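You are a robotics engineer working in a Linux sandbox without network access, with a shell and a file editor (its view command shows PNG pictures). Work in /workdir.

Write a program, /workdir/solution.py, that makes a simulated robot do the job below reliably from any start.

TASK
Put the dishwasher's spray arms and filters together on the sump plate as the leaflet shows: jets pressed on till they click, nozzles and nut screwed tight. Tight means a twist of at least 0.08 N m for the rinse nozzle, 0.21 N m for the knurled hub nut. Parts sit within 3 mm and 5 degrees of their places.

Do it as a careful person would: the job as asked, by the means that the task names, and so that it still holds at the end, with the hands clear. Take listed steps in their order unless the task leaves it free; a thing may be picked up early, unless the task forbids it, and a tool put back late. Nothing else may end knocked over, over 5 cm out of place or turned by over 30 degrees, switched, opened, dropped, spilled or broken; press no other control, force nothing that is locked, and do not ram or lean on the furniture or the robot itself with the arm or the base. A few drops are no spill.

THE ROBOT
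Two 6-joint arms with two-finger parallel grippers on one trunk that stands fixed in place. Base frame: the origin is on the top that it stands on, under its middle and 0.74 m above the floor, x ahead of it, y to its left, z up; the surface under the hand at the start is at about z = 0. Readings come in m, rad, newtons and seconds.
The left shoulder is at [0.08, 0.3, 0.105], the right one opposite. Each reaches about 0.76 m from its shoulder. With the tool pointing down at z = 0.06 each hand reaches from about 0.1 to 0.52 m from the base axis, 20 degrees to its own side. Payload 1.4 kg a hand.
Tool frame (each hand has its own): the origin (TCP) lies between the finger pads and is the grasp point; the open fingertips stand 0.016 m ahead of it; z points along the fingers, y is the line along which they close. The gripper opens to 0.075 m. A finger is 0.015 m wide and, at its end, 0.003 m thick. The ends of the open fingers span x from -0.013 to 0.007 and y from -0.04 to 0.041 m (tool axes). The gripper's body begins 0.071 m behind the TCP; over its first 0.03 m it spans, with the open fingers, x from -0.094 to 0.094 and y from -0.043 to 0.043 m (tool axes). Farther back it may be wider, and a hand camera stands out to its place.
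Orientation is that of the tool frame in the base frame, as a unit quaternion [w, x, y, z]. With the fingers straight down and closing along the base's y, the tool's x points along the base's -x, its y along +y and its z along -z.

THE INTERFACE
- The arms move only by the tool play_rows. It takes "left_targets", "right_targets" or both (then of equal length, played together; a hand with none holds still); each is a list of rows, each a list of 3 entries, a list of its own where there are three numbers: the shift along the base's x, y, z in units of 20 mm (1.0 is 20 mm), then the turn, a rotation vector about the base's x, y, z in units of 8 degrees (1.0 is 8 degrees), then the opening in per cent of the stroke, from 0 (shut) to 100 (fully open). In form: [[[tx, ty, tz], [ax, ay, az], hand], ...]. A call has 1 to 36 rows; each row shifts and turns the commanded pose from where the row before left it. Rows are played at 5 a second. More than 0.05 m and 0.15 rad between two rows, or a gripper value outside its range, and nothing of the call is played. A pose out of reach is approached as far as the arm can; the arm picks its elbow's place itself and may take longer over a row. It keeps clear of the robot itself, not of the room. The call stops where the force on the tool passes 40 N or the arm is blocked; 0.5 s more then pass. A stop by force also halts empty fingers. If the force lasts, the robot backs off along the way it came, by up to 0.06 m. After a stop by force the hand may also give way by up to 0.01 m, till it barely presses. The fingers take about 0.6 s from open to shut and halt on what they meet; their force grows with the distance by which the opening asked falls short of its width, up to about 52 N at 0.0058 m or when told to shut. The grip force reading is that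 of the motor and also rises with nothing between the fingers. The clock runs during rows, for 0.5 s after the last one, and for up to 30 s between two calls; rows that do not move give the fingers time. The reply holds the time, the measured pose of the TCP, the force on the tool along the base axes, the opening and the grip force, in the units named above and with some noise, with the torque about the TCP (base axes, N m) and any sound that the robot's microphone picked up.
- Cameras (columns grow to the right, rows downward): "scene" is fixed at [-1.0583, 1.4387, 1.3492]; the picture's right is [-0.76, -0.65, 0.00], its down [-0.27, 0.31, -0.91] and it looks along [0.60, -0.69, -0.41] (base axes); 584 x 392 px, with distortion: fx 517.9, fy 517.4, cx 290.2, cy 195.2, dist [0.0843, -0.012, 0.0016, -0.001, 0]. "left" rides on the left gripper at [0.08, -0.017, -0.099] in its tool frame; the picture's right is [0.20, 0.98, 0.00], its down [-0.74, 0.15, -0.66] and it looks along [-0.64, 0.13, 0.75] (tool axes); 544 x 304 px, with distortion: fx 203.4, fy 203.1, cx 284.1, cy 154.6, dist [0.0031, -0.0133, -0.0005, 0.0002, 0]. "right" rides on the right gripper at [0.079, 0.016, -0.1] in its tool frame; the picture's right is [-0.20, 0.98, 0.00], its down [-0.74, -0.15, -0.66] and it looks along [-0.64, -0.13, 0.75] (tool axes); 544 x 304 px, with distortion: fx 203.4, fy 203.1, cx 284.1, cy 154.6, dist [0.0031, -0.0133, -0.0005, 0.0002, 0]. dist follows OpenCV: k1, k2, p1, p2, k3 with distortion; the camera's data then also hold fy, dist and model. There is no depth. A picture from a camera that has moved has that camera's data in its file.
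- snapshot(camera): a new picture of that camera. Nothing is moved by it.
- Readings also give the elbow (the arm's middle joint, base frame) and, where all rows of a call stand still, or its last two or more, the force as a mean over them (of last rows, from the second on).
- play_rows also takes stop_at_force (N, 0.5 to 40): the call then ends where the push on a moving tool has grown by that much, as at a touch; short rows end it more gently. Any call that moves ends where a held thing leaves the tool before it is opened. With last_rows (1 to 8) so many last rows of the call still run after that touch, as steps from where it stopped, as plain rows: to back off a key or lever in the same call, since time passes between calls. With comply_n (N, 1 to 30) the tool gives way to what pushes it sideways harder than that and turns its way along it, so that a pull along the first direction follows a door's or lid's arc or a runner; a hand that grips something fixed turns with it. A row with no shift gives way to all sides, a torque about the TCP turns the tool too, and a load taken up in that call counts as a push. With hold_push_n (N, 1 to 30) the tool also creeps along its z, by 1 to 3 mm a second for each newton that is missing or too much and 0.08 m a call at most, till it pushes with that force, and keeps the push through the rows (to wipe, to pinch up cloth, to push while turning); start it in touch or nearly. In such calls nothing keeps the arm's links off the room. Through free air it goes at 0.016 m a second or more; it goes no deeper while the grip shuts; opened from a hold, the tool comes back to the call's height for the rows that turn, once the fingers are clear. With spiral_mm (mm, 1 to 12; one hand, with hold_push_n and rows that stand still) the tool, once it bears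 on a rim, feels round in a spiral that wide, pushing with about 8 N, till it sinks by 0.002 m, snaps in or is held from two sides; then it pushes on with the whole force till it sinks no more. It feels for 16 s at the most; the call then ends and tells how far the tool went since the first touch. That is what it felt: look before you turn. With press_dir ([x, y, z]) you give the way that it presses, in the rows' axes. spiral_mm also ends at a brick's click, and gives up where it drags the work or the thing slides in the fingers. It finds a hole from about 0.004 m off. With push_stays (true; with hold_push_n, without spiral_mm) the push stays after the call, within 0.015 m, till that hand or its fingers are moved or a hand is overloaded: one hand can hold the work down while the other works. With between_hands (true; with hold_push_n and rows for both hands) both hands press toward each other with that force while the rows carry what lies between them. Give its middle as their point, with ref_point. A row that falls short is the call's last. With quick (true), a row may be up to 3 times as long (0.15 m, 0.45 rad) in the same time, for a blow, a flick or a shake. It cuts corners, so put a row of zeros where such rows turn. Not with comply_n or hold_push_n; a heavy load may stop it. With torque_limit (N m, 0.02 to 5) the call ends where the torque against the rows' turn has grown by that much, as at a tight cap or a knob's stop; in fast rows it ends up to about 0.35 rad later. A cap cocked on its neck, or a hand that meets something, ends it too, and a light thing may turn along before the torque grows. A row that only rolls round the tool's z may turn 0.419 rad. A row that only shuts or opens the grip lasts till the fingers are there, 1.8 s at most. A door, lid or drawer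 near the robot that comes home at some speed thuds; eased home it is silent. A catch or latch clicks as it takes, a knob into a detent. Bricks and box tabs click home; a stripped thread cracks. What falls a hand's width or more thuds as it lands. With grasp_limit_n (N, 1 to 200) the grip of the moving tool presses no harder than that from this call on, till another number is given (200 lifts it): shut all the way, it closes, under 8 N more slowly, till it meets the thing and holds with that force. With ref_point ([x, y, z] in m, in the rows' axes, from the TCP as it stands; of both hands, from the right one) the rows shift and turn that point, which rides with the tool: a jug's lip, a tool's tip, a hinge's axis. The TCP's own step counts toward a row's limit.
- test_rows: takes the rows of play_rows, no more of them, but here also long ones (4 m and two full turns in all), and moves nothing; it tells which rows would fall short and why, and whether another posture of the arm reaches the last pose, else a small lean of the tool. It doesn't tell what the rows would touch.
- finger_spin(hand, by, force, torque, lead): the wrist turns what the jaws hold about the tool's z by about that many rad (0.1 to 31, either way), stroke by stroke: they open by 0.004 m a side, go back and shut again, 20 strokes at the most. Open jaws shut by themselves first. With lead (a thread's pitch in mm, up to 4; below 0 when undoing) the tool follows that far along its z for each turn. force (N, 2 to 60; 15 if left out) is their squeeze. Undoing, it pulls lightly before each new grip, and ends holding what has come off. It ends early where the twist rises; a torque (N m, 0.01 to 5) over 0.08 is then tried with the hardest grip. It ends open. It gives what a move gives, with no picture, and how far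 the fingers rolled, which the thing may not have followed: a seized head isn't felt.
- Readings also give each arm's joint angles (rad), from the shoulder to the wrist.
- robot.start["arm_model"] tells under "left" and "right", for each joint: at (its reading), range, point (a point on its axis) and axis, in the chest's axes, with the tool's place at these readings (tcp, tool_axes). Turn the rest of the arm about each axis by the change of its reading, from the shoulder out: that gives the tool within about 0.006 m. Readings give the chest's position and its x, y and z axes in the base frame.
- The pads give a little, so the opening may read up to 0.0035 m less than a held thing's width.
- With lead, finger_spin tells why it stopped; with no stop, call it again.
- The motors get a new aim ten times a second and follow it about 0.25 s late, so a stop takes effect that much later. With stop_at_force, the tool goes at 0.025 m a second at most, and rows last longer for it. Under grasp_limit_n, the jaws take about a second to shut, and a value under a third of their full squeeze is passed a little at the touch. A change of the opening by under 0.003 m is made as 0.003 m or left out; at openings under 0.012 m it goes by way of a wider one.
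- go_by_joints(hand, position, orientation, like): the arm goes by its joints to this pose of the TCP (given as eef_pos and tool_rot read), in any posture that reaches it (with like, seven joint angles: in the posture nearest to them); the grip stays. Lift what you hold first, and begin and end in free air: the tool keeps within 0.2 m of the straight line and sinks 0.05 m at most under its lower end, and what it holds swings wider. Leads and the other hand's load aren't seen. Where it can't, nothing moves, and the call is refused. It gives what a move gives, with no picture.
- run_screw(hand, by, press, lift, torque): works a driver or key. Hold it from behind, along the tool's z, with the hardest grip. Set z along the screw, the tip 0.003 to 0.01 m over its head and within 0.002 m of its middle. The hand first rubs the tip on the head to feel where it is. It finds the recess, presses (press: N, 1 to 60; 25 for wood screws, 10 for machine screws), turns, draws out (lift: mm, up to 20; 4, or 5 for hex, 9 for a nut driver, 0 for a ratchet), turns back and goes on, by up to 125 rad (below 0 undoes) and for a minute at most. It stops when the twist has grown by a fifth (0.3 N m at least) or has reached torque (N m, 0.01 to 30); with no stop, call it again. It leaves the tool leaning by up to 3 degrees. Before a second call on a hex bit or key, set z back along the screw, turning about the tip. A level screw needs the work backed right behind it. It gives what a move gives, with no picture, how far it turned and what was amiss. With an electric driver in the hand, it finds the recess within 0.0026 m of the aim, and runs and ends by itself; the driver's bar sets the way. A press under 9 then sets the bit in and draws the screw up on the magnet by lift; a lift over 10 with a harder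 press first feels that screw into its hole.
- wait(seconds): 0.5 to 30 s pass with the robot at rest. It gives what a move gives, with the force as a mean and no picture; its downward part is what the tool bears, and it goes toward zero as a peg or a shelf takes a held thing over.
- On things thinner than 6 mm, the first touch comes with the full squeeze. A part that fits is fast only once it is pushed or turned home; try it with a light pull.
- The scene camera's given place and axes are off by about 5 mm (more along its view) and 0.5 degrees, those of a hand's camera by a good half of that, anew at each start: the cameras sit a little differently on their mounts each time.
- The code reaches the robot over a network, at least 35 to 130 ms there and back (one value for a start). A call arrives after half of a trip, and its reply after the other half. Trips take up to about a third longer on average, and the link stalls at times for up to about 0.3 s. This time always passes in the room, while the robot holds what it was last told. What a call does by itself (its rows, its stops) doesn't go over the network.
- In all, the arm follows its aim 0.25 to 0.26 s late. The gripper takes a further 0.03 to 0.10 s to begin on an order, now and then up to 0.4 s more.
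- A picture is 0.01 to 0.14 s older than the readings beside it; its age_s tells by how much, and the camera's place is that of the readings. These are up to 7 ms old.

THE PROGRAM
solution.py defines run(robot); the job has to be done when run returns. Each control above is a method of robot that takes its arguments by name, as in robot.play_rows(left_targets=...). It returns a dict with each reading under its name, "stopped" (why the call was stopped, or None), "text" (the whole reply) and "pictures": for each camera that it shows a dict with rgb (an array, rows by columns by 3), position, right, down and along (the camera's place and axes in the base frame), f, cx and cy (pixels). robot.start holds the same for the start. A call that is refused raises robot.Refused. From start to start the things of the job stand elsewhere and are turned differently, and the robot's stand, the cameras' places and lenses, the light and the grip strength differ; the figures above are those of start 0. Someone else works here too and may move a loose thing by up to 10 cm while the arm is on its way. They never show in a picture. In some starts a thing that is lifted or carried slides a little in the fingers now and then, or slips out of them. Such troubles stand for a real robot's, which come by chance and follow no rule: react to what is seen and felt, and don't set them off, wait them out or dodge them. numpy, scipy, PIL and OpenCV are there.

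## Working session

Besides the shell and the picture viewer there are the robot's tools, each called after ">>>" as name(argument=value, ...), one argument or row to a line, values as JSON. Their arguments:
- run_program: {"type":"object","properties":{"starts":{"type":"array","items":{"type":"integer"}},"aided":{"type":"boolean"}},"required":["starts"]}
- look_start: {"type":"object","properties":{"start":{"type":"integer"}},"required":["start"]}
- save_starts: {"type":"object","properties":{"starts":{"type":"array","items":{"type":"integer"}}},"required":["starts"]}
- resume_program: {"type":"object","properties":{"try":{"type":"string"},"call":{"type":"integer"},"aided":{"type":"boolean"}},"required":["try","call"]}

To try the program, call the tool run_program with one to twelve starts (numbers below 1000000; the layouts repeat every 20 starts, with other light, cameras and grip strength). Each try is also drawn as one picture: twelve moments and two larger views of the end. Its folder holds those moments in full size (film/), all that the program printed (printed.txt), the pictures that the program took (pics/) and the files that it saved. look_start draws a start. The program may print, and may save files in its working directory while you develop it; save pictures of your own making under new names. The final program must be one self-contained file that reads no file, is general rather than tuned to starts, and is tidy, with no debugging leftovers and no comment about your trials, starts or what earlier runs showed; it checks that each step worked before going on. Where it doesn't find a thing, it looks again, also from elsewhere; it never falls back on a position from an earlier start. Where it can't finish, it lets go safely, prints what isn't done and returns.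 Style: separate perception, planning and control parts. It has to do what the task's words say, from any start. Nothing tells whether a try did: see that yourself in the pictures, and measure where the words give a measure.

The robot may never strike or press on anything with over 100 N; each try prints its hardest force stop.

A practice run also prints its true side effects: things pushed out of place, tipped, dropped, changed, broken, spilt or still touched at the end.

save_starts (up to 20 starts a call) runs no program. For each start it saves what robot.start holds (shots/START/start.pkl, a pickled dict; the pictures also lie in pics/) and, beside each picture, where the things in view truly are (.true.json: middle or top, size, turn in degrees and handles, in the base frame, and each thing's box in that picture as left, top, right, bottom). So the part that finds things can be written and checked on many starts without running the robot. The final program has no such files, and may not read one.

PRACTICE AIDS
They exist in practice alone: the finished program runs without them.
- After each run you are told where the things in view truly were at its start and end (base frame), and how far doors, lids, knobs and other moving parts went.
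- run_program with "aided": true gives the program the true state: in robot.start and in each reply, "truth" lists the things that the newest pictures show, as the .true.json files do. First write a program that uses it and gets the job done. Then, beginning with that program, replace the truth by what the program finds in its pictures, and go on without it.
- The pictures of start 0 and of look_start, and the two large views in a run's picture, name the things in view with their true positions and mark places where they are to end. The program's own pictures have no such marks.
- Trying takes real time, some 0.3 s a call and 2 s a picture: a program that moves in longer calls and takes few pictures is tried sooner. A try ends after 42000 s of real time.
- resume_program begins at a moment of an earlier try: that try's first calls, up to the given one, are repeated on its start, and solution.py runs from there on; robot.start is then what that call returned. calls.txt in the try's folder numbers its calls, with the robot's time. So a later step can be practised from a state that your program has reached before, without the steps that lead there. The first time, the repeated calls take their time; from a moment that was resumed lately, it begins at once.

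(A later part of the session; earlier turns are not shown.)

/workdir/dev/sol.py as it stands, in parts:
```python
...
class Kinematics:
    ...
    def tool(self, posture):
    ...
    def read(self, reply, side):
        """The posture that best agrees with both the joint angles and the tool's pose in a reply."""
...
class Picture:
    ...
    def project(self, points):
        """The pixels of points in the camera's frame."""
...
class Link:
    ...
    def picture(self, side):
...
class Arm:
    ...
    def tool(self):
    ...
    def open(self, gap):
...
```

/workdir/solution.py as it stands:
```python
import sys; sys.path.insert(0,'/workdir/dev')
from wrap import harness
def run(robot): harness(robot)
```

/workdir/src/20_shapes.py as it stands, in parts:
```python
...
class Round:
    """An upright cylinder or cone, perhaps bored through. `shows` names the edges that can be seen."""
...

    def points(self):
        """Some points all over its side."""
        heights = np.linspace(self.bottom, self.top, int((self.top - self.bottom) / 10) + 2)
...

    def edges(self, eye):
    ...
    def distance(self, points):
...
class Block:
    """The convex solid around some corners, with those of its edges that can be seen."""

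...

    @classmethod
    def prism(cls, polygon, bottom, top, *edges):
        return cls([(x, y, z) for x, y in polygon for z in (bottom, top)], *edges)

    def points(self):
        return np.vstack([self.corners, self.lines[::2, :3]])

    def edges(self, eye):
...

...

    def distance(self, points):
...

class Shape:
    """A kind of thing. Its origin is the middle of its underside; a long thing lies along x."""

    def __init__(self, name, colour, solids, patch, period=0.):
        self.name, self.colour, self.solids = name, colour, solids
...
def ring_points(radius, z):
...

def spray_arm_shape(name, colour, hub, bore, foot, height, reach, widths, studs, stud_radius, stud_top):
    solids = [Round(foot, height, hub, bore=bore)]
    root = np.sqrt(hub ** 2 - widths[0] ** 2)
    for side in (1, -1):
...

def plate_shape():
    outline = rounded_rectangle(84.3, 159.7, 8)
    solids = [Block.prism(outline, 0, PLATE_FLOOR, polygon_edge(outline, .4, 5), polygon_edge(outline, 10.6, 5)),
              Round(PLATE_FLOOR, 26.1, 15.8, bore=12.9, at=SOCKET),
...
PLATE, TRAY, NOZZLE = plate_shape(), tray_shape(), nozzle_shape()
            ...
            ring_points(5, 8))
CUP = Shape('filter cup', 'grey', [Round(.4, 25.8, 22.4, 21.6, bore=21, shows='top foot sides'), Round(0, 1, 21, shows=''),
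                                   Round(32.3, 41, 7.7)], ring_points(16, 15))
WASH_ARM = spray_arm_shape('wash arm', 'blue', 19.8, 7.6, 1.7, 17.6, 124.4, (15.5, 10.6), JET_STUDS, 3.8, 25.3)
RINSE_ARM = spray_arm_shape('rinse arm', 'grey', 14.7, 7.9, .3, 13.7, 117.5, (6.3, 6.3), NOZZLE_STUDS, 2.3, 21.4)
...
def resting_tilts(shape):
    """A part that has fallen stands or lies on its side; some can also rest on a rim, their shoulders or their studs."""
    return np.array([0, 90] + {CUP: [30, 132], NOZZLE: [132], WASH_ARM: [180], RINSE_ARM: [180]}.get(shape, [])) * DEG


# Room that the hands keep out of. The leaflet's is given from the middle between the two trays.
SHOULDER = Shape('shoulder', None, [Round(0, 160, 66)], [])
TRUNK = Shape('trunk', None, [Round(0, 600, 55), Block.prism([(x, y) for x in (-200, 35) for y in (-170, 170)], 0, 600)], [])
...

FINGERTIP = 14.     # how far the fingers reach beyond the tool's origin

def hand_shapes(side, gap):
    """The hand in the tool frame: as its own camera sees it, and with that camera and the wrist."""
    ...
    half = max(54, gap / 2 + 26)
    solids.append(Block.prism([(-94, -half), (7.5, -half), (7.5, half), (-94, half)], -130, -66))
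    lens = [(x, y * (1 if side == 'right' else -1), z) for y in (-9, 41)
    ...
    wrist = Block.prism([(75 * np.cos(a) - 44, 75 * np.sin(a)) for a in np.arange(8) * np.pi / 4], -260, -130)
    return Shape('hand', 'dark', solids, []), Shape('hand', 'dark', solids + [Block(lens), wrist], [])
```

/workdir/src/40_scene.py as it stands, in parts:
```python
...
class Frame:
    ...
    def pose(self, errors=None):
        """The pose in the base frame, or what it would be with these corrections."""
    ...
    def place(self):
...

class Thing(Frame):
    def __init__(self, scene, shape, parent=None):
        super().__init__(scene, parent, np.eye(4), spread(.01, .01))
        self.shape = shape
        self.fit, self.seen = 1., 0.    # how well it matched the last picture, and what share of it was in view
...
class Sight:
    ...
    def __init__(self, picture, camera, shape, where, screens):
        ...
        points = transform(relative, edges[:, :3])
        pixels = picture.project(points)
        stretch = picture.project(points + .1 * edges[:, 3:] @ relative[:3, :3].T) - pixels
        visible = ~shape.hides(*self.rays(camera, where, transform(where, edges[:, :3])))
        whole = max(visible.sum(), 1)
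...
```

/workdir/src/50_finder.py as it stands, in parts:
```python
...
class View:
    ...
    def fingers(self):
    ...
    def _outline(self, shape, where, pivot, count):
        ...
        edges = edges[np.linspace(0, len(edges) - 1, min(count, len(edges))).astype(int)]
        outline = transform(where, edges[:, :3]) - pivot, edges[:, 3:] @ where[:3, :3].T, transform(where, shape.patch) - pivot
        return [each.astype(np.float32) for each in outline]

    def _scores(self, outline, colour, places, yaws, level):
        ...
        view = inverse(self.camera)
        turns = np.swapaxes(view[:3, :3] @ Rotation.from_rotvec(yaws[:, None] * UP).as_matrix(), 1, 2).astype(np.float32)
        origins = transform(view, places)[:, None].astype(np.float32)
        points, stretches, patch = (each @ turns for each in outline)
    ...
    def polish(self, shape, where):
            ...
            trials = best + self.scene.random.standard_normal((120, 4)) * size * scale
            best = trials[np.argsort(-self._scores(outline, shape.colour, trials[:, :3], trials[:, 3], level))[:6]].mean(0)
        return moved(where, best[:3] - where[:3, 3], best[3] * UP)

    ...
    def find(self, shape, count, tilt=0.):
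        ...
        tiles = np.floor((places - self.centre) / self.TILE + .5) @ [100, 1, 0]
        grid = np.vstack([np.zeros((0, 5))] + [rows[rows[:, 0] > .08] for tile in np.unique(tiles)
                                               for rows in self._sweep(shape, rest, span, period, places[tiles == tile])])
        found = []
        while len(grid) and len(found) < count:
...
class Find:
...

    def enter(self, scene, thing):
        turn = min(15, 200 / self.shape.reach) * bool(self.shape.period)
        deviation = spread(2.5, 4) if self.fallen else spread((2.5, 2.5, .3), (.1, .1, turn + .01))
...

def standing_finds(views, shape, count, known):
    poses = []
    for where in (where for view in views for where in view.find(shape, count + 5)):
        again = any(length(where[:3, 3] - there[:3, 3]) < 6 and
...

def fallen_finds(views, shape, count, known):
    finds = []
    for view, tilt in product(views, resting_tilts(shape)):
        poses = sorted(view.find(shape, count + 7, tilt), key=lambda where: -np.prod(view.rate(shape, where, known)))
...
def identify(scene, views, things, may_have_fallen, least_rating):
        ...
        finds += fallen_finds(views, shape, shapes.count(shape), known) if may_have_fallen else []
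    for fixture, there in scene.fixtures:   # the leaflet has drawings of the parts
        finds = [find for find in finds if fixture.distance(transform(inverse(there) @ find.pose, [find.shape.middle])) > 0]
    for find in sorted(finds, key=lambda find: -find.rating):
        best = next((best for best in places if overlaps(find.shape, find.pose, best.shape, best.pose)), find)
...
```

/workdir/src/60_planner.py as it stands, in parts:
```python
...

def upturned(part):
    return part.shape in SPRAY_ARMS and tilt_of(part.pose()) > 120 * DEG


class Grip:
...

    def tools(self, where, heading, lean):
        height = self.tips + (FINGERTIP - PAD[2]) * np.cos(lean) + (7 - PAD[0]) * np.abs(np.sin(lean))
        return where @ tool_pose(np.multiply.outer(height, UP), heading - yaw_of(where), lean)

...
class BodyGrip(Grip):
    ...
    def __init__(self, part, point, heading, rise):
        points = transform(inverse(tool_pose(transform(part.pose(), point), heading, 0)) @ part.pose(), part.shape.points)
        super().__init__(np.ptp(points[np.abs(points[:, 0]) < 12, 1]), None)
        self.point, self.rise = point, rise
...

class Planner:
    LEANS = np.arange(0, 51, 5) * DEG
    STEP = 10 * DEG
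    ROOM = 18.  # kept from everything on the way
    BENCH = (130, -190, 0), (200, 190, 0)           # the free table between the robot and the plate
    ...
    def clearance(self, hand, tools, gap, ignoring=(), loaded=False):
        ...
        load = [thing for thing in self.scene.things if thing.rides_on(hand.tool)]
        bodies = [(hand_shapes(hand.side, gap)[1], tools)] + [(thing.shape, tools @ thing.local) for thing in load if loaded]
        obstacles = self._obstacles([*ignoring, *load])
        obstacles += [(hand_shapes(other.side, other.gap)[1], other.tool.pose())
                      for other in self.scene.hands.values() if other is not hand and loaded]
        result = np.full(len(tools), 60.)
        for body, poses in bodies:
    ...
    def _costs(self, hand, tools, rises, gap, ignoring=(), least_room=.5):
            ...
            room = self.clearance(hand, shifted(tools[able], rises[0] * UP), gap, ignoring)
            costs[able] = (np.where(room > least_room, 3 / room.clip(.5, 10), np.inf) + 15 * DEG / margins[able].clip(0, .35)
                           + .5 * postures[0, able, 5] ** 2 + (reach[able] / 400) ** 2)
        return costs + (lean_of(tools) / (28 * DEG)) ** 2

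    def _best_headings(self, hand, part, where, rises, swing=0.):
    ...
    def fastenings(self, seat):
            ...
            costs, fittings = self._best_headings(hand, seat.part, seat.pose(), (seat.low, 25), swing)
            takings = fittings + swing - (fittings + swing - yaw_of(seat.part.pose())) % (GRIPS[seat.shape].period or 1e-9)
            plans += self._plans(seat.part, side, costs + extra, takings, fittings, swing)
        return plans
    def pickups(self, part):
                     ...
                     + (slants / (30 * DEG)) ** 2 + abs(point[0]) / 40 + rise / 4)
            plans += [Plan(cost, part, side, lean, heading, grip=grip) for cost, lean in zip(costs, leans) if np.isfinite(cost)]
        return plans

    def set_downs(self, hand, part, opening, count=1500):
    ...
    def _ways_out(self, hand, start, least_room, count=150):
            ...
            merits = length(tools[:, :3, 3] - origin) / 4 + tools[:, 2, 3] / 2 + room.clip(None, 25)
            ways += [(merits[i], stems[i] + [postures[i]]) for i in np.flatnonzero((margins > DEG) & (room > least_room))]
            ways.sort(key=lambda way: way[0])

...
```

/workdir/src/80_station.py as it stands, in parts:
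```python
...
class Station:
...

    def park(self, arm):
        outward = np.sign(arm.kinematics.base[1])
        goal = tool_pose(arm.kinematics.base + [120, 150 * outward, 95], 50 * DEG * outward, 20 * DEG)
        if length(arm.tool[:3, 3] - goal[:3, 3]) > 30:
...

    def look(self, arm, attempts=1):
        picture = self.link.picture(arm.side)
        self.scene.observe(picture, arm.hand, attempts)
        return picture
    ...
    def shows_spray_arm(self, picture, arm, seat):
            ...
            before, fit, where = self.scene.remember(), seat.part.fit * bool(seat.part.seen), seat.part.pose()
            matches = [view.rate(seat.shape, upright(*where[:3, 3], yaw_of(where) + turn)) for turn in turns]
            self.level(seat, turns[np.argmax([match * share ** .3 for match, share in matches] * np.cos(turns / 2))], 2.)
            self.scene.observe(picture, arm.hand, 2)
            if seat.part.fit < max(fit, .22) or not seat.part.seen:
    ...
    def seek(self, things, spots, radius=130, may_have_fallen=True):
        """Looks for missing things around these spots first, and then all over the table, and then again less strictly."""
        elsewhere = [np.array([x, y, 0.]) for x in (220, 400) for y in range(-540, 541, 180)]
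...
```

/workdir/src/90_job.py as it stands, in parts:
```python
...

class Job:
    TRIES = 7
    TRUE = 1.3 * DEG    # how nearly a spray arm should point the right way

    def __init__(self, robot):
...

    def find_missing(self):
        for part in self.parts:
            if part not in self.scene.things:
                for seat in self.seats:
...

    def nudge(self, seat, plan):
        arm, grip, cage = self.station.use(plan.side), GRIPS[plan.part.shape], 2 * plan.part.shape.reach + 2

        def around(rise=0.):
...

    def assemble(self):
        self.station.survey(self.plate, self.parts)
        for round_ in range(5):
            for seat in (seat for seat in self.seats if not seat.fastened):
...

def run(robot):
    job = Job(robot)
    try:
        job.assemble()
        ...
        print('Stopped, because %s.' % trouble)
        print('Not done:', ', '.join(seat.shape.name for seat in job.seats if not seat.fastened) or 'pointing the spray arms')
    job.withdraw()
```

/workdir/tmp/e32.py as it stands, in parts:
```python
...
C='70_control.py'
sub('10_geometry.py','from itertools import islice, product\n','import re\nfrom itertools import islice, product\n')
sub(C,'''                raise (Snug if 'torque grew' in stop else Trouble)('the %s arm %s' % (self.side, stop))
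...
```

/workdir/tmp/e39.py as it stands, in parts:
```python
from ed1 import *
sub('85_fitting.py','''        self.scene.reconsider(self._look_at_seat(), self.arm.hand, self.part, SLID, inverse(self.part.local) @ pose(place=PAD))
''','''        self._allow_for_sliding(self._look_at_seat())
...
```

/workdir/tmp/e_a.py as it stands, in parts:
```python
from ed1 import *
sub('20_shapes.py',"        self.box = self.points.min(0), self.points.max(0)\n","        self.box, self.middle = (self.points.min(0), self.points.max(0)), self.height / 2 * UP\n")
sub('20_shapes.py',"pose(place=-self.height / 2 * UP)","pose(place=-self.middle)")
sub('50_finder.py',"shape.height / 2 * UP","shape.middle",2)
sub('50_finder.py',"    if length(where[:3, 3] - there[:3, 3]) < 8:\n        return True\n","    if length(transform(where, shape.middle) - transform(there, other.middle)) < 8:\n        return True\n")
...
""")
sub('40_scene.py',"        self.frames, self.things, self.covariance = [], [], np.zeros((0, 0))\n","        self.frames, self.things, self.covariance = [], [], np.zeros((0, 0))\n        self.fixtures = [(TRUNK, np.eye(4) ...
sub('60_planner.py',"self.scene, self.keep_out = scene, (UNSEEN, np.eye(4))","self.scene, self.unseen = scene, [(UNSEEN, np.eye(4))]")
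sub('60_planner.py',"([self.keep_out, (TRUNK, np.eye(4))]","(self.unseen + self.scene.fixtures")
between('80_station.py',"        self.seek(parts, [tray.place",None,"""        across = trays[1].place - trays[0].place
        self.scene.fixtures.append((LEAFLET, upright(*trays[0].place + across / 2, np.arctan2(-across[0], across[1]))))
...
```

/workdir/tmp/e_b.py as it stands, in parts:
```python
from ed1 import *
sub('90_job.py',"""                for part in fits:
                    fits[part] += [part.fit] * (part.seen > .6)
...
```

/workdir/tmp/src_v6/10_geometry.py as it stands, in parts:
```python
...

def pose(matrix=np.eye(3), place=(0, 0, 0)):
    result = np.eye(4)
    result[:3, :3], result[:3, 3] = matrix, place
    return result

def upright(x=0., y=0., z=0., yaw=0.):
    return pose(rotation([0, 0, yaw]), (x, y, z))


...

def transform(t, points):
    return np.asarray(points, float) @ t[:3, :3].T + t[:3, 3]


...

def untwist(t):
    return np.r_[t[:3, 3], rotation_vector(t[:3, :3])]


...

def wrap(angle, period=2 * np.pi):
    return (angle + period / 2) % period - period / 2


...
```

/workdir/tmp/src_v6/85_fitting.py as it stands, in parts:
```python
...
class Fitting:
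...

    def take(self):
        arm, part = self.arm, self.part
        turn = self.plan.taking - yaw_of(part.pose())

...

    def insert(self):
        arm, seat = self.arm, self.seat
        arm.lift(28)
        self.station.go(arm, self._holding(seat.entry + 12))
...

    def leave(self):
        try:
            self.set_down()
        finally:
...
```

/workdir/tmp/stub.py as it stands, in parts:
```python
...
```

```bash
cd /workdir/tmp && cp -r ../src src_v7 && cat > e_c.py <<'EOF'
from ed1 import *
# ---- geometry
sub('10_geometry.py','def upright(x=0., y=0., z=0., yaw=0.):\n','def upright(x=0., y=0., z=0., yaw=0.):\n    """The pose of something that stands level at this place."""\n')
sub('10_geometry.py','def transform(t, points):\n','def transform(t, points):\n    """Carries points from the frame t into the frame that t is given in."""\n')
sub('10_geometry.py','def untwist(t):\n','def untwist(t):\n    """The shift and the rotation vector of a pose."""\n')
sub('10_geometry.py','def wrap(angle, period=2 * np.pi):\n','def wrap(angle, period=2 * np.pi):\n    """The equivalent angle that is nearest to zero."""\n')
sub('10_geometry.py','def pose(matrix=np.eye(3), place=(0, 0, 0)):\n','def pose(matrix=np.eye(3), place=(0, 0, 0)):\n    """A rotation and a place as one 4 by 4 matrix."""\n')
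# ---- shapes
between('20_shapes.py',"CUP = Shape(","WASH_ARM = ","""CUP = Shape('filter cup', 'grey', [Round(.4, 25.8, 22.4, 21.6, bore=21, shows='top foot sides'),
                                   Round(0, 1, 21, shows=''), Round(32.3, 41, 7.7)], ring_points(16, 15))
""")
sub('20_shapes.py','"""A part that has fallen stands or lies on its side; some can also rest on a rim, their shoulders or their studs."""','"""A fallen part stands or lies on its side; some can also rest on a rim, their shoulders or their studs."""')
sub('20_shapes.py',"""    return np.array([0, 90] + {CUP: [30, 132], NOZZLE: [132], WASH_ARM: [180], RINSE_ARM: [180]}.get(shape, [])) * DEG
""","""    others = {CUP: [30, 132], NOZZLE: [132], WASH_ARM: [180], RINSE_ARM: [180]}
    return np.array([0, 90] + others.get(shape, [])) * DEG
""")
between('20_shapes.py',"SHOULDER = Shape(","FINGERTIP = ","""SHOULDER = Shape('shoulder', None, [Round(0, 160, 66)])
TRUNK = Shape('trunk', None, [Round(0, 600, 55), Block.box((-200, -170, 0), (35, 170, 600))])
LEAFLET = Shape('leaflet', None, [Block([(x, y, z) for x, z in ((146, 0), (258, 280), (330, 0)) for y in (-212, 212)])])
UNSEEN = Shape('what is not yet seen', None, [Block.box((170, -700, 0), (600, 700, 98)),
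                                              Block.box((170, -230, 0), (600, 230, 142))])

""")
sub('20_shapes.py',"""    def points(self):
        return np.vstack([self.corners""","""    @classmethod
    def box(cls, low, high):
        return cls(list(product(*zip(low, high))))

    def points(self):
        return np.vstack([self.corners""")
sub('20_shapes.py',"def __init__(self, name, colour, solids, patch, period=0.):","def __init__(self, name, colour, solids, patch=(), period=0.):")
sub('20_shapes.py',"Block.prism([(-94, -half), (7.5, -half), (7.5, half), (-94, half)], -130, -66)","Block.box((-94, -half, -130), (7.5, half, -66))")
sub('20_shapes.py',"return Shape('hand', 'dark', solids, []), Shape('hand', 'dark', solids + [Block(lens), wrist], [])","return Shape('hand', 'dark', solids), Shape('hand', 'dark', solids + [Block(lens), wrist])")
sub('20_shapes.py',"def spray_arm_shape(name, colour, hub, bore, foot, height, reach, widths, studs, stud_radius, stud_top):\n",'def spray_arm_shape(name, colour, hub, bore, foot, height, reach, widths, studs, stud_radius, stud_top):\n    """A hub with two blades, on which studs stand at the given distances from the middle."""\n')
sub('20_shapes.py',"def plate_shape():\n",'def plate_shape():\n    """The sump plate with the pipe\'s socket, the stepped spindle and the two seats for the filter cups."""\n')
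# ---- scene
sub('40_scene.py',"""        pixels = picture.project(points)
        slopes = np.einsum('kni,ni->nk', picture.project(points + .01 * np.eye(3)[:, None]) - pixels, self.normals) * 100
""","""        motions = (picture.project(points + .01 * np.eye(3)[:, None]) - picture.project(points)) / .01
        slopes = np.einsum('kni,ni->nk', motions, self.normals)
""")
sub('40_scene.py',"class Thing(Frame):\n",'class Thing(Frame):\n    """A frame with a shape: the plate, a tray, a part or a hand\'s fingers."""\n\n')
# ---- finder
sub('50_finder.py',"""        outline = transform(where, edges[:, :3]) - pivot, edges[:, 3:] @ where[:3, :3].T, transform(where, shape.patch) - pivot
        return [each.astype(np.float32) for each in outline]
""","""        points, patch = (transform(where, each) - pivot for each in (edges[:, :3], shape.patch))
        return [each.astype(np.float32) for each in (points, edges[:, 3:] @ where[:3, :3].T, patch)]
""")
sub('50_finder.py',"""        turns = np.swapaxes(view[:3, :3] @ Rotation.from_rotvec(yaws[:, None] * UP).as_matrix(), 1, 2).astype(np.float32)
""","""        turns = view[:3, :3] @ Rotation.from_rotvec(yaws[:, None] * UP).as_matrix()
        turns = np.swapaxes(turns, 1, 2).astype(np.float32)
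""")
sub('50_finder.py',"""            best = trials[np.argsort(-self._scores(outline, shape.colour, trials[:, :3], trials[:, 3], level))[:6]].mean(0)
""","""            scores = self._scores(outline, shape.colour, trials[:, :3], trials[:, 3], level)
            best = trials[np.argsort(-scores)[:6]].mean(0)
""")
between('50_finder.py',"        grid = np.vstack([np.zeros((0, 5))]","        found = []","""        sweeps = (self._sweep(shape, rest, span, period, places[tiles == tile]) for tile in np.unique(tiles))
        grid = np.vstack([np.zeros((0, 5))] + [rows[rows[:, 0] > .08] for sweep in sweeps for rows in sweep])
""")
between('50_finder.py',"    for fixture, there in scene.fixtures:","    for find in sorted(finds","""    finds = [find for find in finds if not any(find.is_within(*fixture) for fixture in scene.fixtures)]
""")
sub('50_finder.py',"    def enter(self, scene, thing):\n",'''    def is_within(self, shape, where):
        """Whether it lies inside something else, as the leaflet's drawings of the parts do."""
        return shape.distance(transform(inverse(where) @ self.pose, [self.shape.middle]))[0] < 0

    def enter(self, scene, thing):
''')
sub('50_finder.py',"def standing_finds(views, shape, count, known):\n",'def standing_finds(views, shape, count, known):\n    """Where the shape may stand upright, clear of the known shapes and poses."""\n')
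sub('50_finder.py',"def fallen_finds(views, shape, count, known):\n",'def fallen_finds(views, shape, count, known):\n    """Where the shape may lie at any tilt, clear of the known shapes and poses."""\n')
# ---- planner
sub('60_planner.py',"""        points = transform(inverse(tool_pose(transform(part.pose(), point), heading, 0)) @ part.pose(), part.shape.points)
""","""        tool = tool_pose(transform(part.pose(), point), heading, 0)
        points = transform(inverse(tool) @ part.pose(), part.shape.points)
""")
sub('60_planner.py',"""        bodies = [(hand_shapes(hand.side, gap)[1], tools)] + [(thing.shape, tools @ thing.local) for thing in load if loaded]
        obstacles = self._obstacles([*ignoring, *load])
        obstacles += [(hand_shapes(other.side, other.gap)[1], other.tool.pose())
                      for other in self.scene.hands.values() if other is not hand and loaded]
""","""        bodies, obstacles = [(hand_shapes(hand.side, gap)[1], tools)], self._obstacles([*ignoring, *load])
        if loaded:
            bodies += [(thing.shape, tools @ thing.local) for thing in load]
            obstacles += [(hand_shapes(other.side, other.gap)[1], other.tool.pose())
                          for other in self.scene.hands.values() if other is not hand]
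""")
sub('60_planner.py',"""            costs[able] = (np.where(room > least_room, 3 / room.clip(.5, 10), np.inf) + 15 * DEG / margins[able].clip(0, .35)
                           + .5 * postures[0, able, 5] ** 2 + (reach[able] / 400) ** 2)
""","""            costs[able] = (np.where(room > least_room, 3 / room.clip(.5, 10), np.inf)
                           + 15 * DEG / margins[able].clip(0, .35)
                           + .5 * postures[0, able, 5] ** 2 + (reach[able] / 400) ** 2)
""")
sub('60_planner.py',"""            takings = fittings + swing - (fittings + swing - yaw_of(seat.part.pose())) % (GRIPS[seat.shape].period or 1e-9)
""","""            past_flats = (fittings + swing - yaw_of(seat.part.pose())) % (GRIPS[seat.shape].period or 1e-9)
            takings = fittings + swing - past_flats
""")
sub('60_planner.py',"""            plans += [Plan(cost, part, side, lean, heading, grip=grip) for cost, lean in zip(costs, leans) if np.isfinite(cost)]
""","""            plans += [Plan(cost, part, side, lean, heading, grip=grip)
                      for cost, lean in zip(costs, leans) if np.isfinite(cost)]
""")
sub('60_planner.py',"""            ways += [(merits[i], stems[i] + [postures[i]]) for i in np.flatnonzero((margins > DEG) & (room > least_room))]
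""","""            possible = np.flatnonzero((margins > DEG) & (room > least_room))
            ways += [(merits[i], stems[i] + [postures[i]]) for i in possible]
""")
sub('60_planner.py',"class Planner:\n",'class Planner:\n    """Chooses grasps, viewpoints and paths from what the scene knows. It moves nothing."""\n\n')
sub('60_planner.py',"def upturned(part):\n",'def upturned(part):\n    """Whether it is a spray arm that lies on its studs."""\n')
sub('60_planner.py',"    def tools(self, where, heading, lean):\n        height",'    def tools(self, where, heading, lean):\n        """The tool\'s poses on a part that has this pose."""\n        height')
# ---- station, job
sub('80_station.py',"""            matches = [view.rate(seat.shape, upright(*where[:3, 3], yaw_of(where) + turn)) for turn in turns]
            self.level(seat, turns[np.argmax([match * share ** .3 for match, share in matches] * np.cos(turns / 2))], 2.)
""","""            matches, shares = np.transpose([view.rate(seat.shape, upright(*where[:3, 3], yaw_of(where) + turn))
                                            for turn in turns])
            self.level(seat, turns[np.argmax(matches * shares ** .3 * np.cos(turns / 2))], 2.)
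""")
sub('80_station.py','"""Looks for missing things around these spots first, and then all over the table, and then again less strictly."""','"""Looks for missing things around these spots, then all over the table, and then again less strictly."""')
sub('80_station.py','    def look(self, arm, attempts=1):\n','    def look(self, arm, attempts=1):\n        """Takes a picture and fits the scene to it."""\n')
sub('80_station.py','    def park(self, arm):\n','    def park(self, arm):\n        """Takes a hand out to its own side, clear of the work."""\n')
sub('90_job.py',"""        print('Not done:', ', '.join(seat.shape.name for seat in job.seats if not seat.fastened) or 'pointing the spray arms')
""","""        undone = [seat.shape.name for seat in job.seats if not seat.fastened]
        print('Not done: %s.' % (', '.join(undone) or 'pointing the spray arms'))
""")
sub('90_job.py',"class Job:\n",'class Job:\n    """Works through the leaflet, and repeats whatever fails its check."""\n\n')
sub('90_job.py',"    def find_missing(self):\n",'    def find_missing(self):\n        """Looks for each part that was dropped or is no longer where it was."""\n')
sub('90_job.py',"    def nudge(self, seat, plan):\n",'    def nudge(self, seat, plan):\n        """Turns the spray arm on this seat toward where it should point, and looks at the result."""\n')
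sub('90_job.py',"    def assemble(self):\n",'    def assemble(self):\n        """Fits all the parts, and goes over the work until it passes the inspection."""\n')
sub('90_job.py',"def run(robot):\n",'def run(robot):\n    """Does the job; where that proves impossible, lets go and tells what is left."""\n')
sub('85_fitting.py',"    def take(self):\n",'    def take(self):\n        """Closes in on the part by sight, grips it, and measures how it sits in the fingers."""\n')
sub('85_fitting.py',"    def insert(self):\n",'    def insert(self):\n        """Carries the part to its seat and lowers it on."""\n')
sub('85_fitting.py',"    def leave(self):\n",'    def leave(self):\n        """Lets go of the part, but only where it can stay."""\n')
EOF
python3 e_c.py && cd .. && python3 build.py && awk 'length>120 {print FILENAME":"FNR": "$0}' src/*.py; python3 - <<'EOF'
import sys; sys.path.insert(0,'/workdir/dev'); import sol,numpy as np,glob,types
old=types.ModuleType('old'); exec(''.join(open(f).read() for f in sorted(glob.glob('/workdir/tmp/src_v7/[0-9]*.py'))),old.__dict__)
P=np.random.default_rng(0).uniform(-400,700,(20000,3))
for n in 'SHOULDER TRUNK LEAFLET UNSEEN CUP'.split(): print(n,np.abs(getattr(sol,n).distance(P)-getattr(old,n).distance(P)).max(),len(getattr(sol,n).points),len(getattr(old,n).points))
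P=P/4-50; print(np.abs(sol.hand_shapes('left',30)[1].distance(P)-old.hand_shapes('left',30)[1].distance(P)).max())
EOF
```

```text
SHOULDER 0.0 1134 1134
TRUNK 0.0 3356 3356
LEAFLET 0.0 6 6
UNSEEN 0.0 16 16
CUP 0.0 163 163
0.0
```

```bash
cd /workdir && cp tmp/stub.py solution.py
```

```text
(no output)
```

>>> run_program(
  starts=[24,25,26,27],
  aided=true,
)

```text
start 24: the program ran to its end; ended at 2098 s after 1232 calls; force stops 0; side effects: none; picture: runs/036_start24/film.png
truly, at the start (base frame, m): sump plate middle [0.326, -0.013, 0.07], turned -91.0 degrees; filter cup middle [0.45, 0.345, 0.025], turned -90.0 degrees; filter cup middle [0.445, -0.335, 0.025], turned -90.0 degrees; overflow pipe middle [0.445, -0.402, 0.051], turned -90.0 degrees; bearing bush middle [0.388, 0.368, 0.01], turned -90.0 degrees; wash arm middle [0.35, 0.228, 0.017], turned 0.0 degrees; spacer sleeve middle [0.388, 0.308, 0.016], turned -90.0 degrees; rinse arm middle [0.35, -0.265, 0.015], turned 0.0 degrees; top collar middle [0.36, -0.342, 0.008], turned -90.0 degrees; knurled hub nut middle [0.36, -0.404, 0.012], turned -90.0 degrees; wash jet middle [0.242, 0.37, 0.013], turned -90.0 degrees; wash jet middle [0.288, 0.37, 0.013], turned -90.0 degrees; wash jet middle [0.288, 0.315, 0.013], turned -90.0 degrees; wash jet middle [0.334, 0.37, 0.013], turned -90.0 degrees; wash jet middle [0.303, 0.274, 0.013], turned 51.0 degrees; rinse nozzle middle [0.3, -0.342, 0.013], turned -90.0 degrees
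truly, at the end (base frame, m): sump plate middle [0.326, -0.013, 0.07], turned -91.0 degrees; filter cup middle [0.292, 0.06, 0.029], turned -103.0 degrees; filter cup middle [0.288, -0.085, 0.029], turned -90.0 degrees; overflow pipe middle [0.38, -0.147, 0.055], turned -53.0 degrees; wash arm middle [0.326, -0.013, 0.077], turned -92.0 degrees; spacer sleeve middle [0.326, -0.013, 0.094], turned -161.0 degrees; rinse arm middle [0.326, -0.013, 0.117], turned 32.0 degrees; top collar middle [0.326, -0.013, 0.125], turned -47.0 degrees; knurled hub nut middle [0.326, -0.013, 0.137], turned -20.0 degrees; wash jet middle [0.321, -0.124, 0.09], turned 162.0 degrees; wash jet middle [0.329, 0.065, 0.09], turned -173.0 degrees; wash jet middle [0.328, 0.032, 0.09], turned -144.0 degrees; wash jet middle [0.331, 0.098, 0.09], turned -148.0 degrees; rinse nozzle middle [0.375, 0.018, 0.128], turned 29.0 degrees; rinse nozzle middle [0.416, 0.044, 0.128], turned -30.0 degrees; rinse nozzle middle [0.237, -0.069, 0.128], turned -30.0 degrees
The rinse nozzle is tight at 0.20 N m.
The rinse nozzle is tight at 0.25 N m.
The rinse nozzle is tight at 0.29 N m.
The rinse nozzle is tight at 0.22 N m.
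The knurled hub nut is tight at 0.40 N m.
Everything is fitted.

start 25: the program ran to its end; ended at 2075 s after 1241 calls; force stops 0; side effects: none; picture: runs/036_start25/film.png
truly, at the start (base frame, m): sump plate middle [0.327, -0.015, 0.07], turned -88.0 degrees; filter cup middle [0.45, 0.345, 0.025], turned -90.0 degrees; filter cup middle [0.445, -0.335, 0.025], turned -90.0 degrees; overflow pipe middle [0.445, -0.402, 0.051], turned -90.0 degrees; bearing bush middle [0.388, 0.368, 0.01], turned -90.0 degrees; wash arm middle [0.35, 0.228, 0.017], turned 0.0 degrees; spacer sleeve middle [0.391, 0.319, 0.016], turned 135.0 degrees; rinse arm middle [0.35, -0.265, 0.015], turned 0.0 degrees; top collar middle [0.36, -0.342, 0.008], turned -90.0 degrees; knurled hub nut middle [0.36, -0.404, 0.012], turned -90.0 degrees; wash jet middle [0.242, 0.37, 0.013], turned -90.0 degrees; wash jet middle [0.242, 0.315, 0.013], turned -90.0 degrees; wash jet middle [0.288, 0.37, 0.013], turned -90.0 degrees; wash jet middle [0.288, 0.315, 0.013], turned -90.0 degrees; wash jet middle [0.334, 0.37, 0.013], turned -90.0 degrees; wash jet middle [0.334, 0.315, 0.013], turned -90.0 degrees
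truly, at the end (base frame, m): sump plate middle [0.327, -0.015, 0.07], turned -88.0 degrees; filter cup middle [0.289, 0.056, 0.029], turned -98.0 degrees; filter cup middle [0.293, -0.089, 0.029], turned -97.0 degrees; overflow pipe middle [0.389, -0.145, 0.055], turned -48.0 degrees; wash arm middle [0.328, -0.015, 0.077], turned -90.0 degrees; spacer sleeve middle [0.327, -0.015, 0.094], turned 92.0 degrees; rinse arm middle [0.327, -0.014, 0.117], turned 36.0 degrees; top collar middle [0.327, -0.015, 0.125], turned -43.0 degrees; knurled hub nut middle [0.327, -0.015, 0.137], turned -11.0 degrees; wash jet middle [0.328, -0.126, 0.09], turned 167.0 degrees; wash jet middle [0.327, 0.096, 0.09], turned -165.0 degrees; wash jet middle [0.328, 0.03, 0.09], turned -129.0 degrees; wash jet middle [0.328, 0.063, 0.09], turned -132.0 degrees; wash jet middle [0.328, -0.093, 0.09], turned -165.0 degrees; wash jet middle [0.328, -0.06, 0.09], turned -145.0 degrees; rinse nozzle middle [0.374, 0.02, 0.128], turned 30.0 degrees
Trying again, because the filter cup is not where it was.
The rinse nozzle is tight at 0.18 N m.
The rinse nozzle is tight at 0.24 N m.
The rinse nozzle is tight at 0.26 N m.
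The rinse nozzle is tight at 0.20 N m.
The knurled hub nut is tight at 0.38 N m.
Everything is fitted.

start 26: the program ran to its end; ended at 2303 s after 1322 calls; force stops 0; side effects: none; picture: runs/036_start26/film.png
truly, at the start (base frame, m): sump plate middle [0.335, 0.023, 0.07], turned -91.0 degrees; filter cup middle [0.45, 0.395, 0.025], turned -90.0 degrees; filter cup middle [0.445, -0.285, 0.025], turned -90.0 degrees; overflow pipe middle [0.445, -0.352, 0.051], turned -90.0 degrees; bearing bush middle [0.388, 0.418, 0.01], turned -90.0 degrees; wash arm middle [0.35, 0.278, 0.017], turned 0.0 degrees; spacer sleeve middle [0.388, 0.358, 0.016], turned -90.0 degrees; rinse arm middle [0.35, -0.215, 0.015], turned 0.0 degrees; top collar middle [0.36, -0.292, 0.008], turned -90.0 degrees; knurled hub nut middle [0.36, -0.354, 0.012], turned -90.0 degrees; wash jet middle [0.242, 0.42, 0.013], turned -90.0 degrees; wash jet middle [0.242, 0.365, 0.013], turned -90.0 degrees; wash jet middle [0.288, 0.42, 0.013], turned -90.0 degrees; wash jet middle [0.288, 0.365, 0.013], turned -90.0 degrees; wash jet middle [0.334, 0.42, 0.013], turned -90.0 degrees; wash jet middle [0.334, 0.365, 0.013], turned -90.0 degrees
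truly, at the end (base frame, m): sump plate middle [0.335, 0.023, 0.07], turned -91.0 degrees; filter cup middle [0.302, 0.096, 0.029], turned -103.0 degrees; filter cup middle [0.297, -0.047, 0.029], turned -91.0 degrees; overflow pipe middle [0.389, -0.111, 0.055], turned -54.0 degrees; bearing bush middle [0.335, 0.023, 0.058], turned -157.0 degrees; wash arm middle [0.335, 0.023, 0.077], turned -93.0 degrees; spacer sleeve middle [0.335, 0.023, 0.094], turned -143.0 degrees; rinse arm middle [0.335, 0.024, 0.117], turned 33.0 degrees; top collar middle [0.335, 0.023, 0.125], turned -46.0 degrees; knurled hub nut middle [0.335, 0.023, 0.137], turned -18.0 degrees; wash jet middle [0.339, 0.101, 0.09], turned -172.0 degrees; wash jet middle [0.34, 0.134, 0.09], turned -144.0 degrees; wash jet middle [0.33, -0.088, 0.09], turned -179.0 degrees; wash jet middle [0.337, 0.068, 0.09], turned -145.0 degrees; wash jet middle [0.331, -0.055, 0.09], turned -150.0 degrees; rinse nozzle middle [0.384, 0.055, 0.128], turned -90.0 degrees
Trying again, because the right arm stopped in row 4 (right hand): the held thing left the tool; the commanded pose is now the measured one.
The rinse nozzle is tight at 0.21 N m.
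The rinse nozzle is tight at 0.22 N m.
The rinse nozzle is tight at 0.24 N m.
The rinse nozzle is tight at 0.18 N m.
The knurled hub nut is tight at 0.36 N m.
Everything is fitted.

start 27: the program ran to its end; ended at 2115 s after 1315 calls; force stops 0; side effects: none; picture: runs/036_start27/film.png
truly, at the start (base frame, m): sump plate middle [0.327, -0.03, 0.07], turned -91.0 degrees; filter cup middle [0.45, 0.345, 0.025], turned -90.0 degrees; filter cup middle [0.445, -0.335, 0.025], turned -90.0 degrees; overflow pipe middle [0.445, -0.402, 0.051], turned -90.0 degrees; bearing bush middle [0.388, 0.368, 0.01], turned -90.0 degrees; wash arm middle [0.35, 0.228, 0.017], turned 0.0 degrees; spacer sleeve middle [0.393, 0.32, 0.016], turned -75.0 degrees; rinse arm middle [0.35, -0.265, 0.015], turned 0.0 degrees; top collar middle [0.36, -0.342, 0.008], turned -90.0 degrees; knurled hub nut middle [0.36, -0.404, 0.012], turned -90.0 degrees; wash jet middle [0.242, 0.37, 0.013], turned -90.0 degrees; wash jet middle [0.242, 0.315, 0.013], turned -90.0 degrees; wash jet middle [0.288, 0.37, 0.013], turned -90.0 degrees; wash jet middle [0.288, 0.315, 0.013], turned -90.0 degrees; wash jet middle [0.334, 0.37, 0.013], turned -90.0 degrees; wash jet middle [0.336, 0.285, 0.013], turned -148.0 degrees
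truly, at the end (base frame, m): sump plate middle [0.327, -0.03, 0.07], turned -91.0 degrees; filter cup middle [0.292, 0.043, 0.029], turned -104.0 degrees; filter cup middle [0.29, -0.101, 0.029], turned -91.0 degrees; overflow pipe middle [0.382, -0.163, 0.055], turned -37.0 degrees; wash arm middle [0.327, -0.031, 0.077], turned -92.0 degrees; spacer sleeve middle [0.327, -0.03, 0.094], turned -106.0 degrees; rinse arm middle [0.327, -0.03, 0.117], turned 35.0 degrees; top collar middle [0.327, -0.03, 0.125], turned -29.0 degrees; knurled hub nut middle [0.327, -0.03, 0.137], turned -21.0 degrees; wash jet middle [0.33, 0.08, 0.09], turned -158.0 degrees; wash jet middle [0.329, 0.047, 0.09], turned -170.0 degrees; wash jet middle [0.328, 0.014, 0.09], turned -147.0 degrees; wash jet middle [0.323, -0.141, 0.09], turned -158.0 degrees; wash jet middle [0.324, -0.109, 0.09], turned -163.0 degrees; wash jet middle [0.326, -0.076, 0.09], turned 168.0 degrees; rinse nozzle middle [0.375, 0.003, 0.128], turned 31.0 degrees
The rinse nozzle is tight at 0.23 N m.
The rinse nozzle is tight at 0.23 N m.
The rinse nozzle is tight at 0.24 N m.
The rinse nozzle is tight at 0.25 N m.
The knurled hub nut is tight at 0.39 N m.
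Everything is fitted.
```

```bash
cd /workdir/tmp && python3 tr.py 36 | grep -v "spray scan"
```

```text
== start 24
s [37] TROUBLE in go : there is no free way for the left hand
s3 [137] reconsidered bearing bush 0.45->0.54 [ 0.68 0.21 -0.56 0.68 -2.47 0.01]
s4 [165] reconsidered wash arm 0.13->0.43 [-2.24 -0.29 -3.16 0.08 -0.74 -0.03]
s10 [481] nudged to -0.5 fit 0.48 (y-91.0 t0)
s14 [686] reconsidered rinse nozzle 0.21->0.50 [-0.04 -0.07 -1.33 0.12 -0.06 -0.13]
s16 [1026] nudged to 1.3 fit 0.38 (y32.0 t0)
s17 [1046] lowered False, deepen 1.2
s18 [1231] inspected [np.float64(0.6), np.float64(1.1)] 0.38 0.42 0.54 0.49 0.57 0.43 0.47 0.44 0.49 0.49 0.52 0.56 0.40 0.36 0.29 0.41 0.2
s18 [1232] END cpu 226
   feels 3
== start 25
s [41] TROUBLE in go : there is no free way for the left hand
s1 [74] TROUBLE in _check_part : the filter cup is not where it was
s1 [86] identify 4 views: cup(469,-356) middle [ 469. -357. 24.] tilt 0 rating 0.41 (y-90.0 t0)
s2 [129] lowered False, deepen 0.3
s10 [508] nudged to 0.9 fit 0.50 (y-89.0 t0)
s16 [1028] nudged to 0.6 fit 0.38 (y36.0 t0)
s18 [1079] lowered False, deepen 1.2
s18 [1240] inspected [np.float64(1.5), np.float64(0.6)] 0.28 0.39 0.59 0.28 0.46 0.24 0.40 0.38 0.62 0.52 0.48 0.49 0.35 0.42 0.34 0.40 0.3
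s18 [1241] END cpu 280
   feels 4
== start 26
s [50] identify 3 views: rinse nozzle MISSING
s [58] identify 3 views: noz(302,-291)
s3 [169] lowered False, deepen 1.7
s4 [195] reconsidered wash arm 0.17->0.44 [-1.74 0.17 -2.93 -0.12 -0.1 -0.22]
s10 [530] nudged to 0.2 fit 0.48 (y-92.0 t0)
s12 [571] robot: ['stopped in row 4 (right hand): the held thing left the tool
s12 [571] TROUBLE in go : the right arm stopped in row 4 (right hand): the held thing left the tool
s12 [586] identify 4 views: arm(348,-226) middle [ 348. -226. 15.] tilt 0 rating 0.35 (y4.0 t0)
s14 [787] took ['0.44/1.00', '0.48/1.00', 'grip', 'grip'] gap 16.0 fit 0.42 in hand [ 4.61 0.08 20.18]
s18 [1148] lowered False, deepen 1.3
s18 [1321] inspected [np.float64(0.7), np.float64(0.4)] 0.19 0.33 0.53 0.05 0.47 0.04 0.36 0.49 0.58 0.53 0.51 0.39 0.31 0.37 0.36 0.35 0.3
s18 [1322] END cpu 271
   feels 3
== start 27
s1 [69] reconsidered filter cup -0.02->0.44 [-22.65 -18.63 0.07 -0.02 0. 0.66]
s8 [357] robot: ["right hand out of reach, approached as far as the arm can: row 1 (row 1: the arm can't take that pose from this posture;
s10 [475] nudged to -1.4 fit 0.49 (y-89.0 t0)
s10 [489] nudged to -0.8 fit 0.50 (y-90.0 t0)
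s16 [1043] nudged to 1.7 fit 0.36 (y32.0 t0)
s16 [1054] nudged to 0.9 fit 0.38 (y33.0 t0)
s17 [1077] lowered False, deepen 1.5
s18 [1103] reconsidered knurled hub nut 0.37->0.46 [ 0.52 -0.19 -0.63 -1.06 -1.55 -0.03]
s18 [1265] inspected [np.float64(2.6), np.float64(1.0)] 0.40 0.38 0.46 0.17 0.53 0.30 0.50 0.46 0.51 0.48 0.46 0.52 0.39 0.34 0.32 0.33 0.1
s18 [1277] nudged to 2.2 fit 0.47 (y-93.0 t0)
s18 [1288] nudged to 2.0 fit 0.49 (y-93.0 t0)
s18 [1302] nudged to 1.2 fit 0.46 (y-92.0 t0)
s18 [1314] inspected [np.float64(0.4), np.float64(-1.0)] 0.40 0.40 0.47 0.23 0.57 0.34 0.42 0.52 0.44 0.50 0.51 0.49 0.39 0.31 0.34 0.37 0.
s18 [1315] END cpu 239
   feels 2
```

View /workdir/runs/036_start26/film.png

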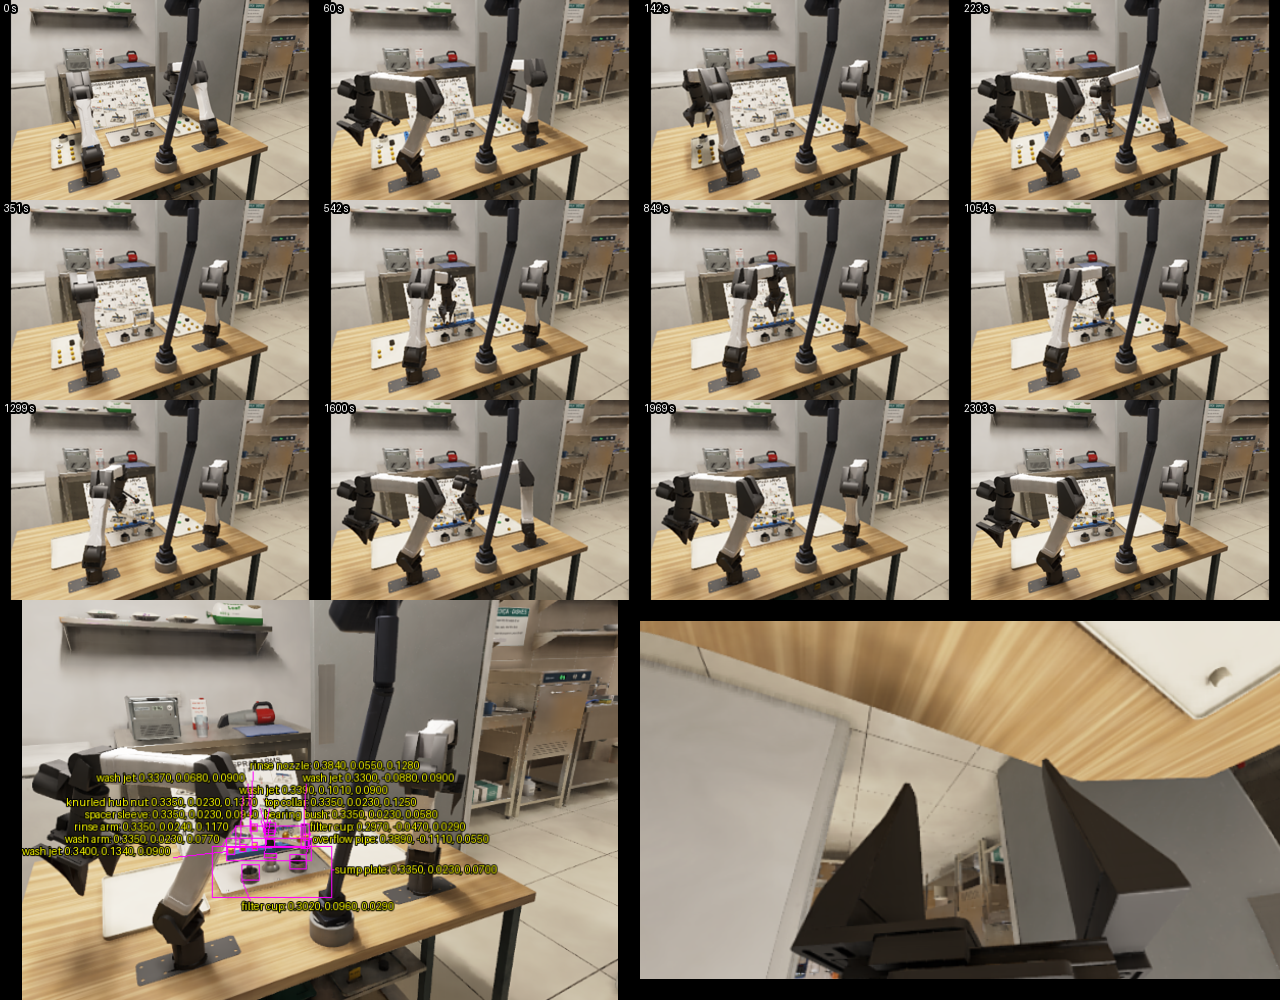

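```bash
cd /workdir/tmp && cat > n1.py <<'EOF'
import glob,re,numpy as np,sys
R={}
for d in sorted(glob.glob('/workdir/runs/0*')):
    if int(d.split('/')[-1][:3])<int(sys.argv[1]): continue
    try: L=open(d+'/trace.txt').read()
    except: continue
    for m in re.finditer(r' nudge (\w+) arm (\S+) (\w+) lean (\d+)\n(?:.*\n){0,3}?.* nudged to (\S+)',L):
        a,b=float(m[2]),float(m[5]); R.setdefault(m[1],[]).append((abs(a),b*np.sign(a),np.sign(a)))
for k,v in R.items():
    v=np.array(sorted(v)); print(k,len(v)); print(' '.join('%s%.1f>%.1f'%('+-'[int(c<0)],a,b) for a,b,c in v))
    s=v[v[:,0]<20]; print(' mean %.2f sd %.2f'%(s[:,1].mean(),s[:,1].std()))
EOF
python3 n1.py 22; grep -h inspected ../runs/036*/trace.txt | cut -c1-200
```

```text
wash 48
-1.4>0.8 -1.5>1.0 +1.6>0.9 +1.6>1.4 +1.6>1.5 +1.7>1.1 +1.7>1.1 +1.8>1.6 -1.9>0.5 -1.9>0.7 -1.9>1.2 -1.9>1.3 +1.9>1.7 +1.9>1.8 +2.0>1.2 +2.1>0.9 +2.2>2.0 +2.3>0.2 +2.4>1.0 +2.5>1.7 +2.6>1.6 +2.6>2.2 -3.0>0.4 -3.0>0.9 +3.0>1.9 -3.1>0.3 -3.1>0.8 -3.2>1.4 +3.8>0.9 -3.9>1.5 -4.0>1.1 -4.1>0.9 +4.4>1.2 -4.5>0.5 +4.6>0.6 -4.6>0.9 -4.8>0.9 +5.0>1.3 +5.0>2.1 -5.2>1.0 +5.3>1.9 +5.3>3.0 +5.4>2.6 +6.2>1.2 -6.7>0.7 -7.1>1.0 -7.2>0.6 -8.3>0.3
 mean 1.19 sd 0.59
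rinse 22
+1.3>0.9 +1.4>0.7 +1.4>1.3 +1.5>0.6 +1.6>-1.2 +1.7>-0.7 +1.7>-0.3 +1.7>0.9 +1.8>-0.6 +1.8>0.6 +1.8>0.7 +1.9>1.2 +2.0>0.7 +2.0>0.7 +2.0>1.7 +2.2>1.3 +2.3>0.4 +2.3>1.2 +2.4>1.5 +3.1>1.8 +3.2>0.3 +3.4>0.2
 mean 0.63 sd 0.76
[1231 2093s] inspected [np.float64(0.6), np.float64(1.1)] 0.38 0.42 0.54 0.49 0.57 0.43 0.47 0.44 0.49 0.49 0.52 0.56 0.40 0.36 0.29 0.41 0.24 0.53 0.45
[1240 2070s] inspected [np.float64(1.5), np.float64(0.6)] 0.28 0.39 0.59 0.28 0.46 0.24 0.40 0.38 0.62 0.52 0.48 0.49 0.35 0.42 0.34 0.40 0.37 0.40 0.40
[1321 2296s] inspected [np.float64(0.7), np.float64(0.4)] 0.19 0.33 0.53 0.05 0.47 0.04 0.36 0.49 0.58 0.53 0.51 0.39 0.31 0.37 0.36 0.35 0.35 0.34 0.38
[1265 2039s] inspected [np.float64(2.6), np.float64(1.0)] 0.40 0.38 0.46 0.17 0.53 0.30 0.50 0.46 0.51 0.48 0.46 0.52 0.39 0.34 0.32 0.33 0.17 0.47 0.48
[1314 2110s] inspected [np.float64(0.4), np.float64(-1.0)] 0.40 0.40 0.47 0.23 0.57 0.34 0.42 0.52 0.44 0.50 0.51 0.49 0.39 0.31 0.34 0.37 0.20 0.39 0.48
```

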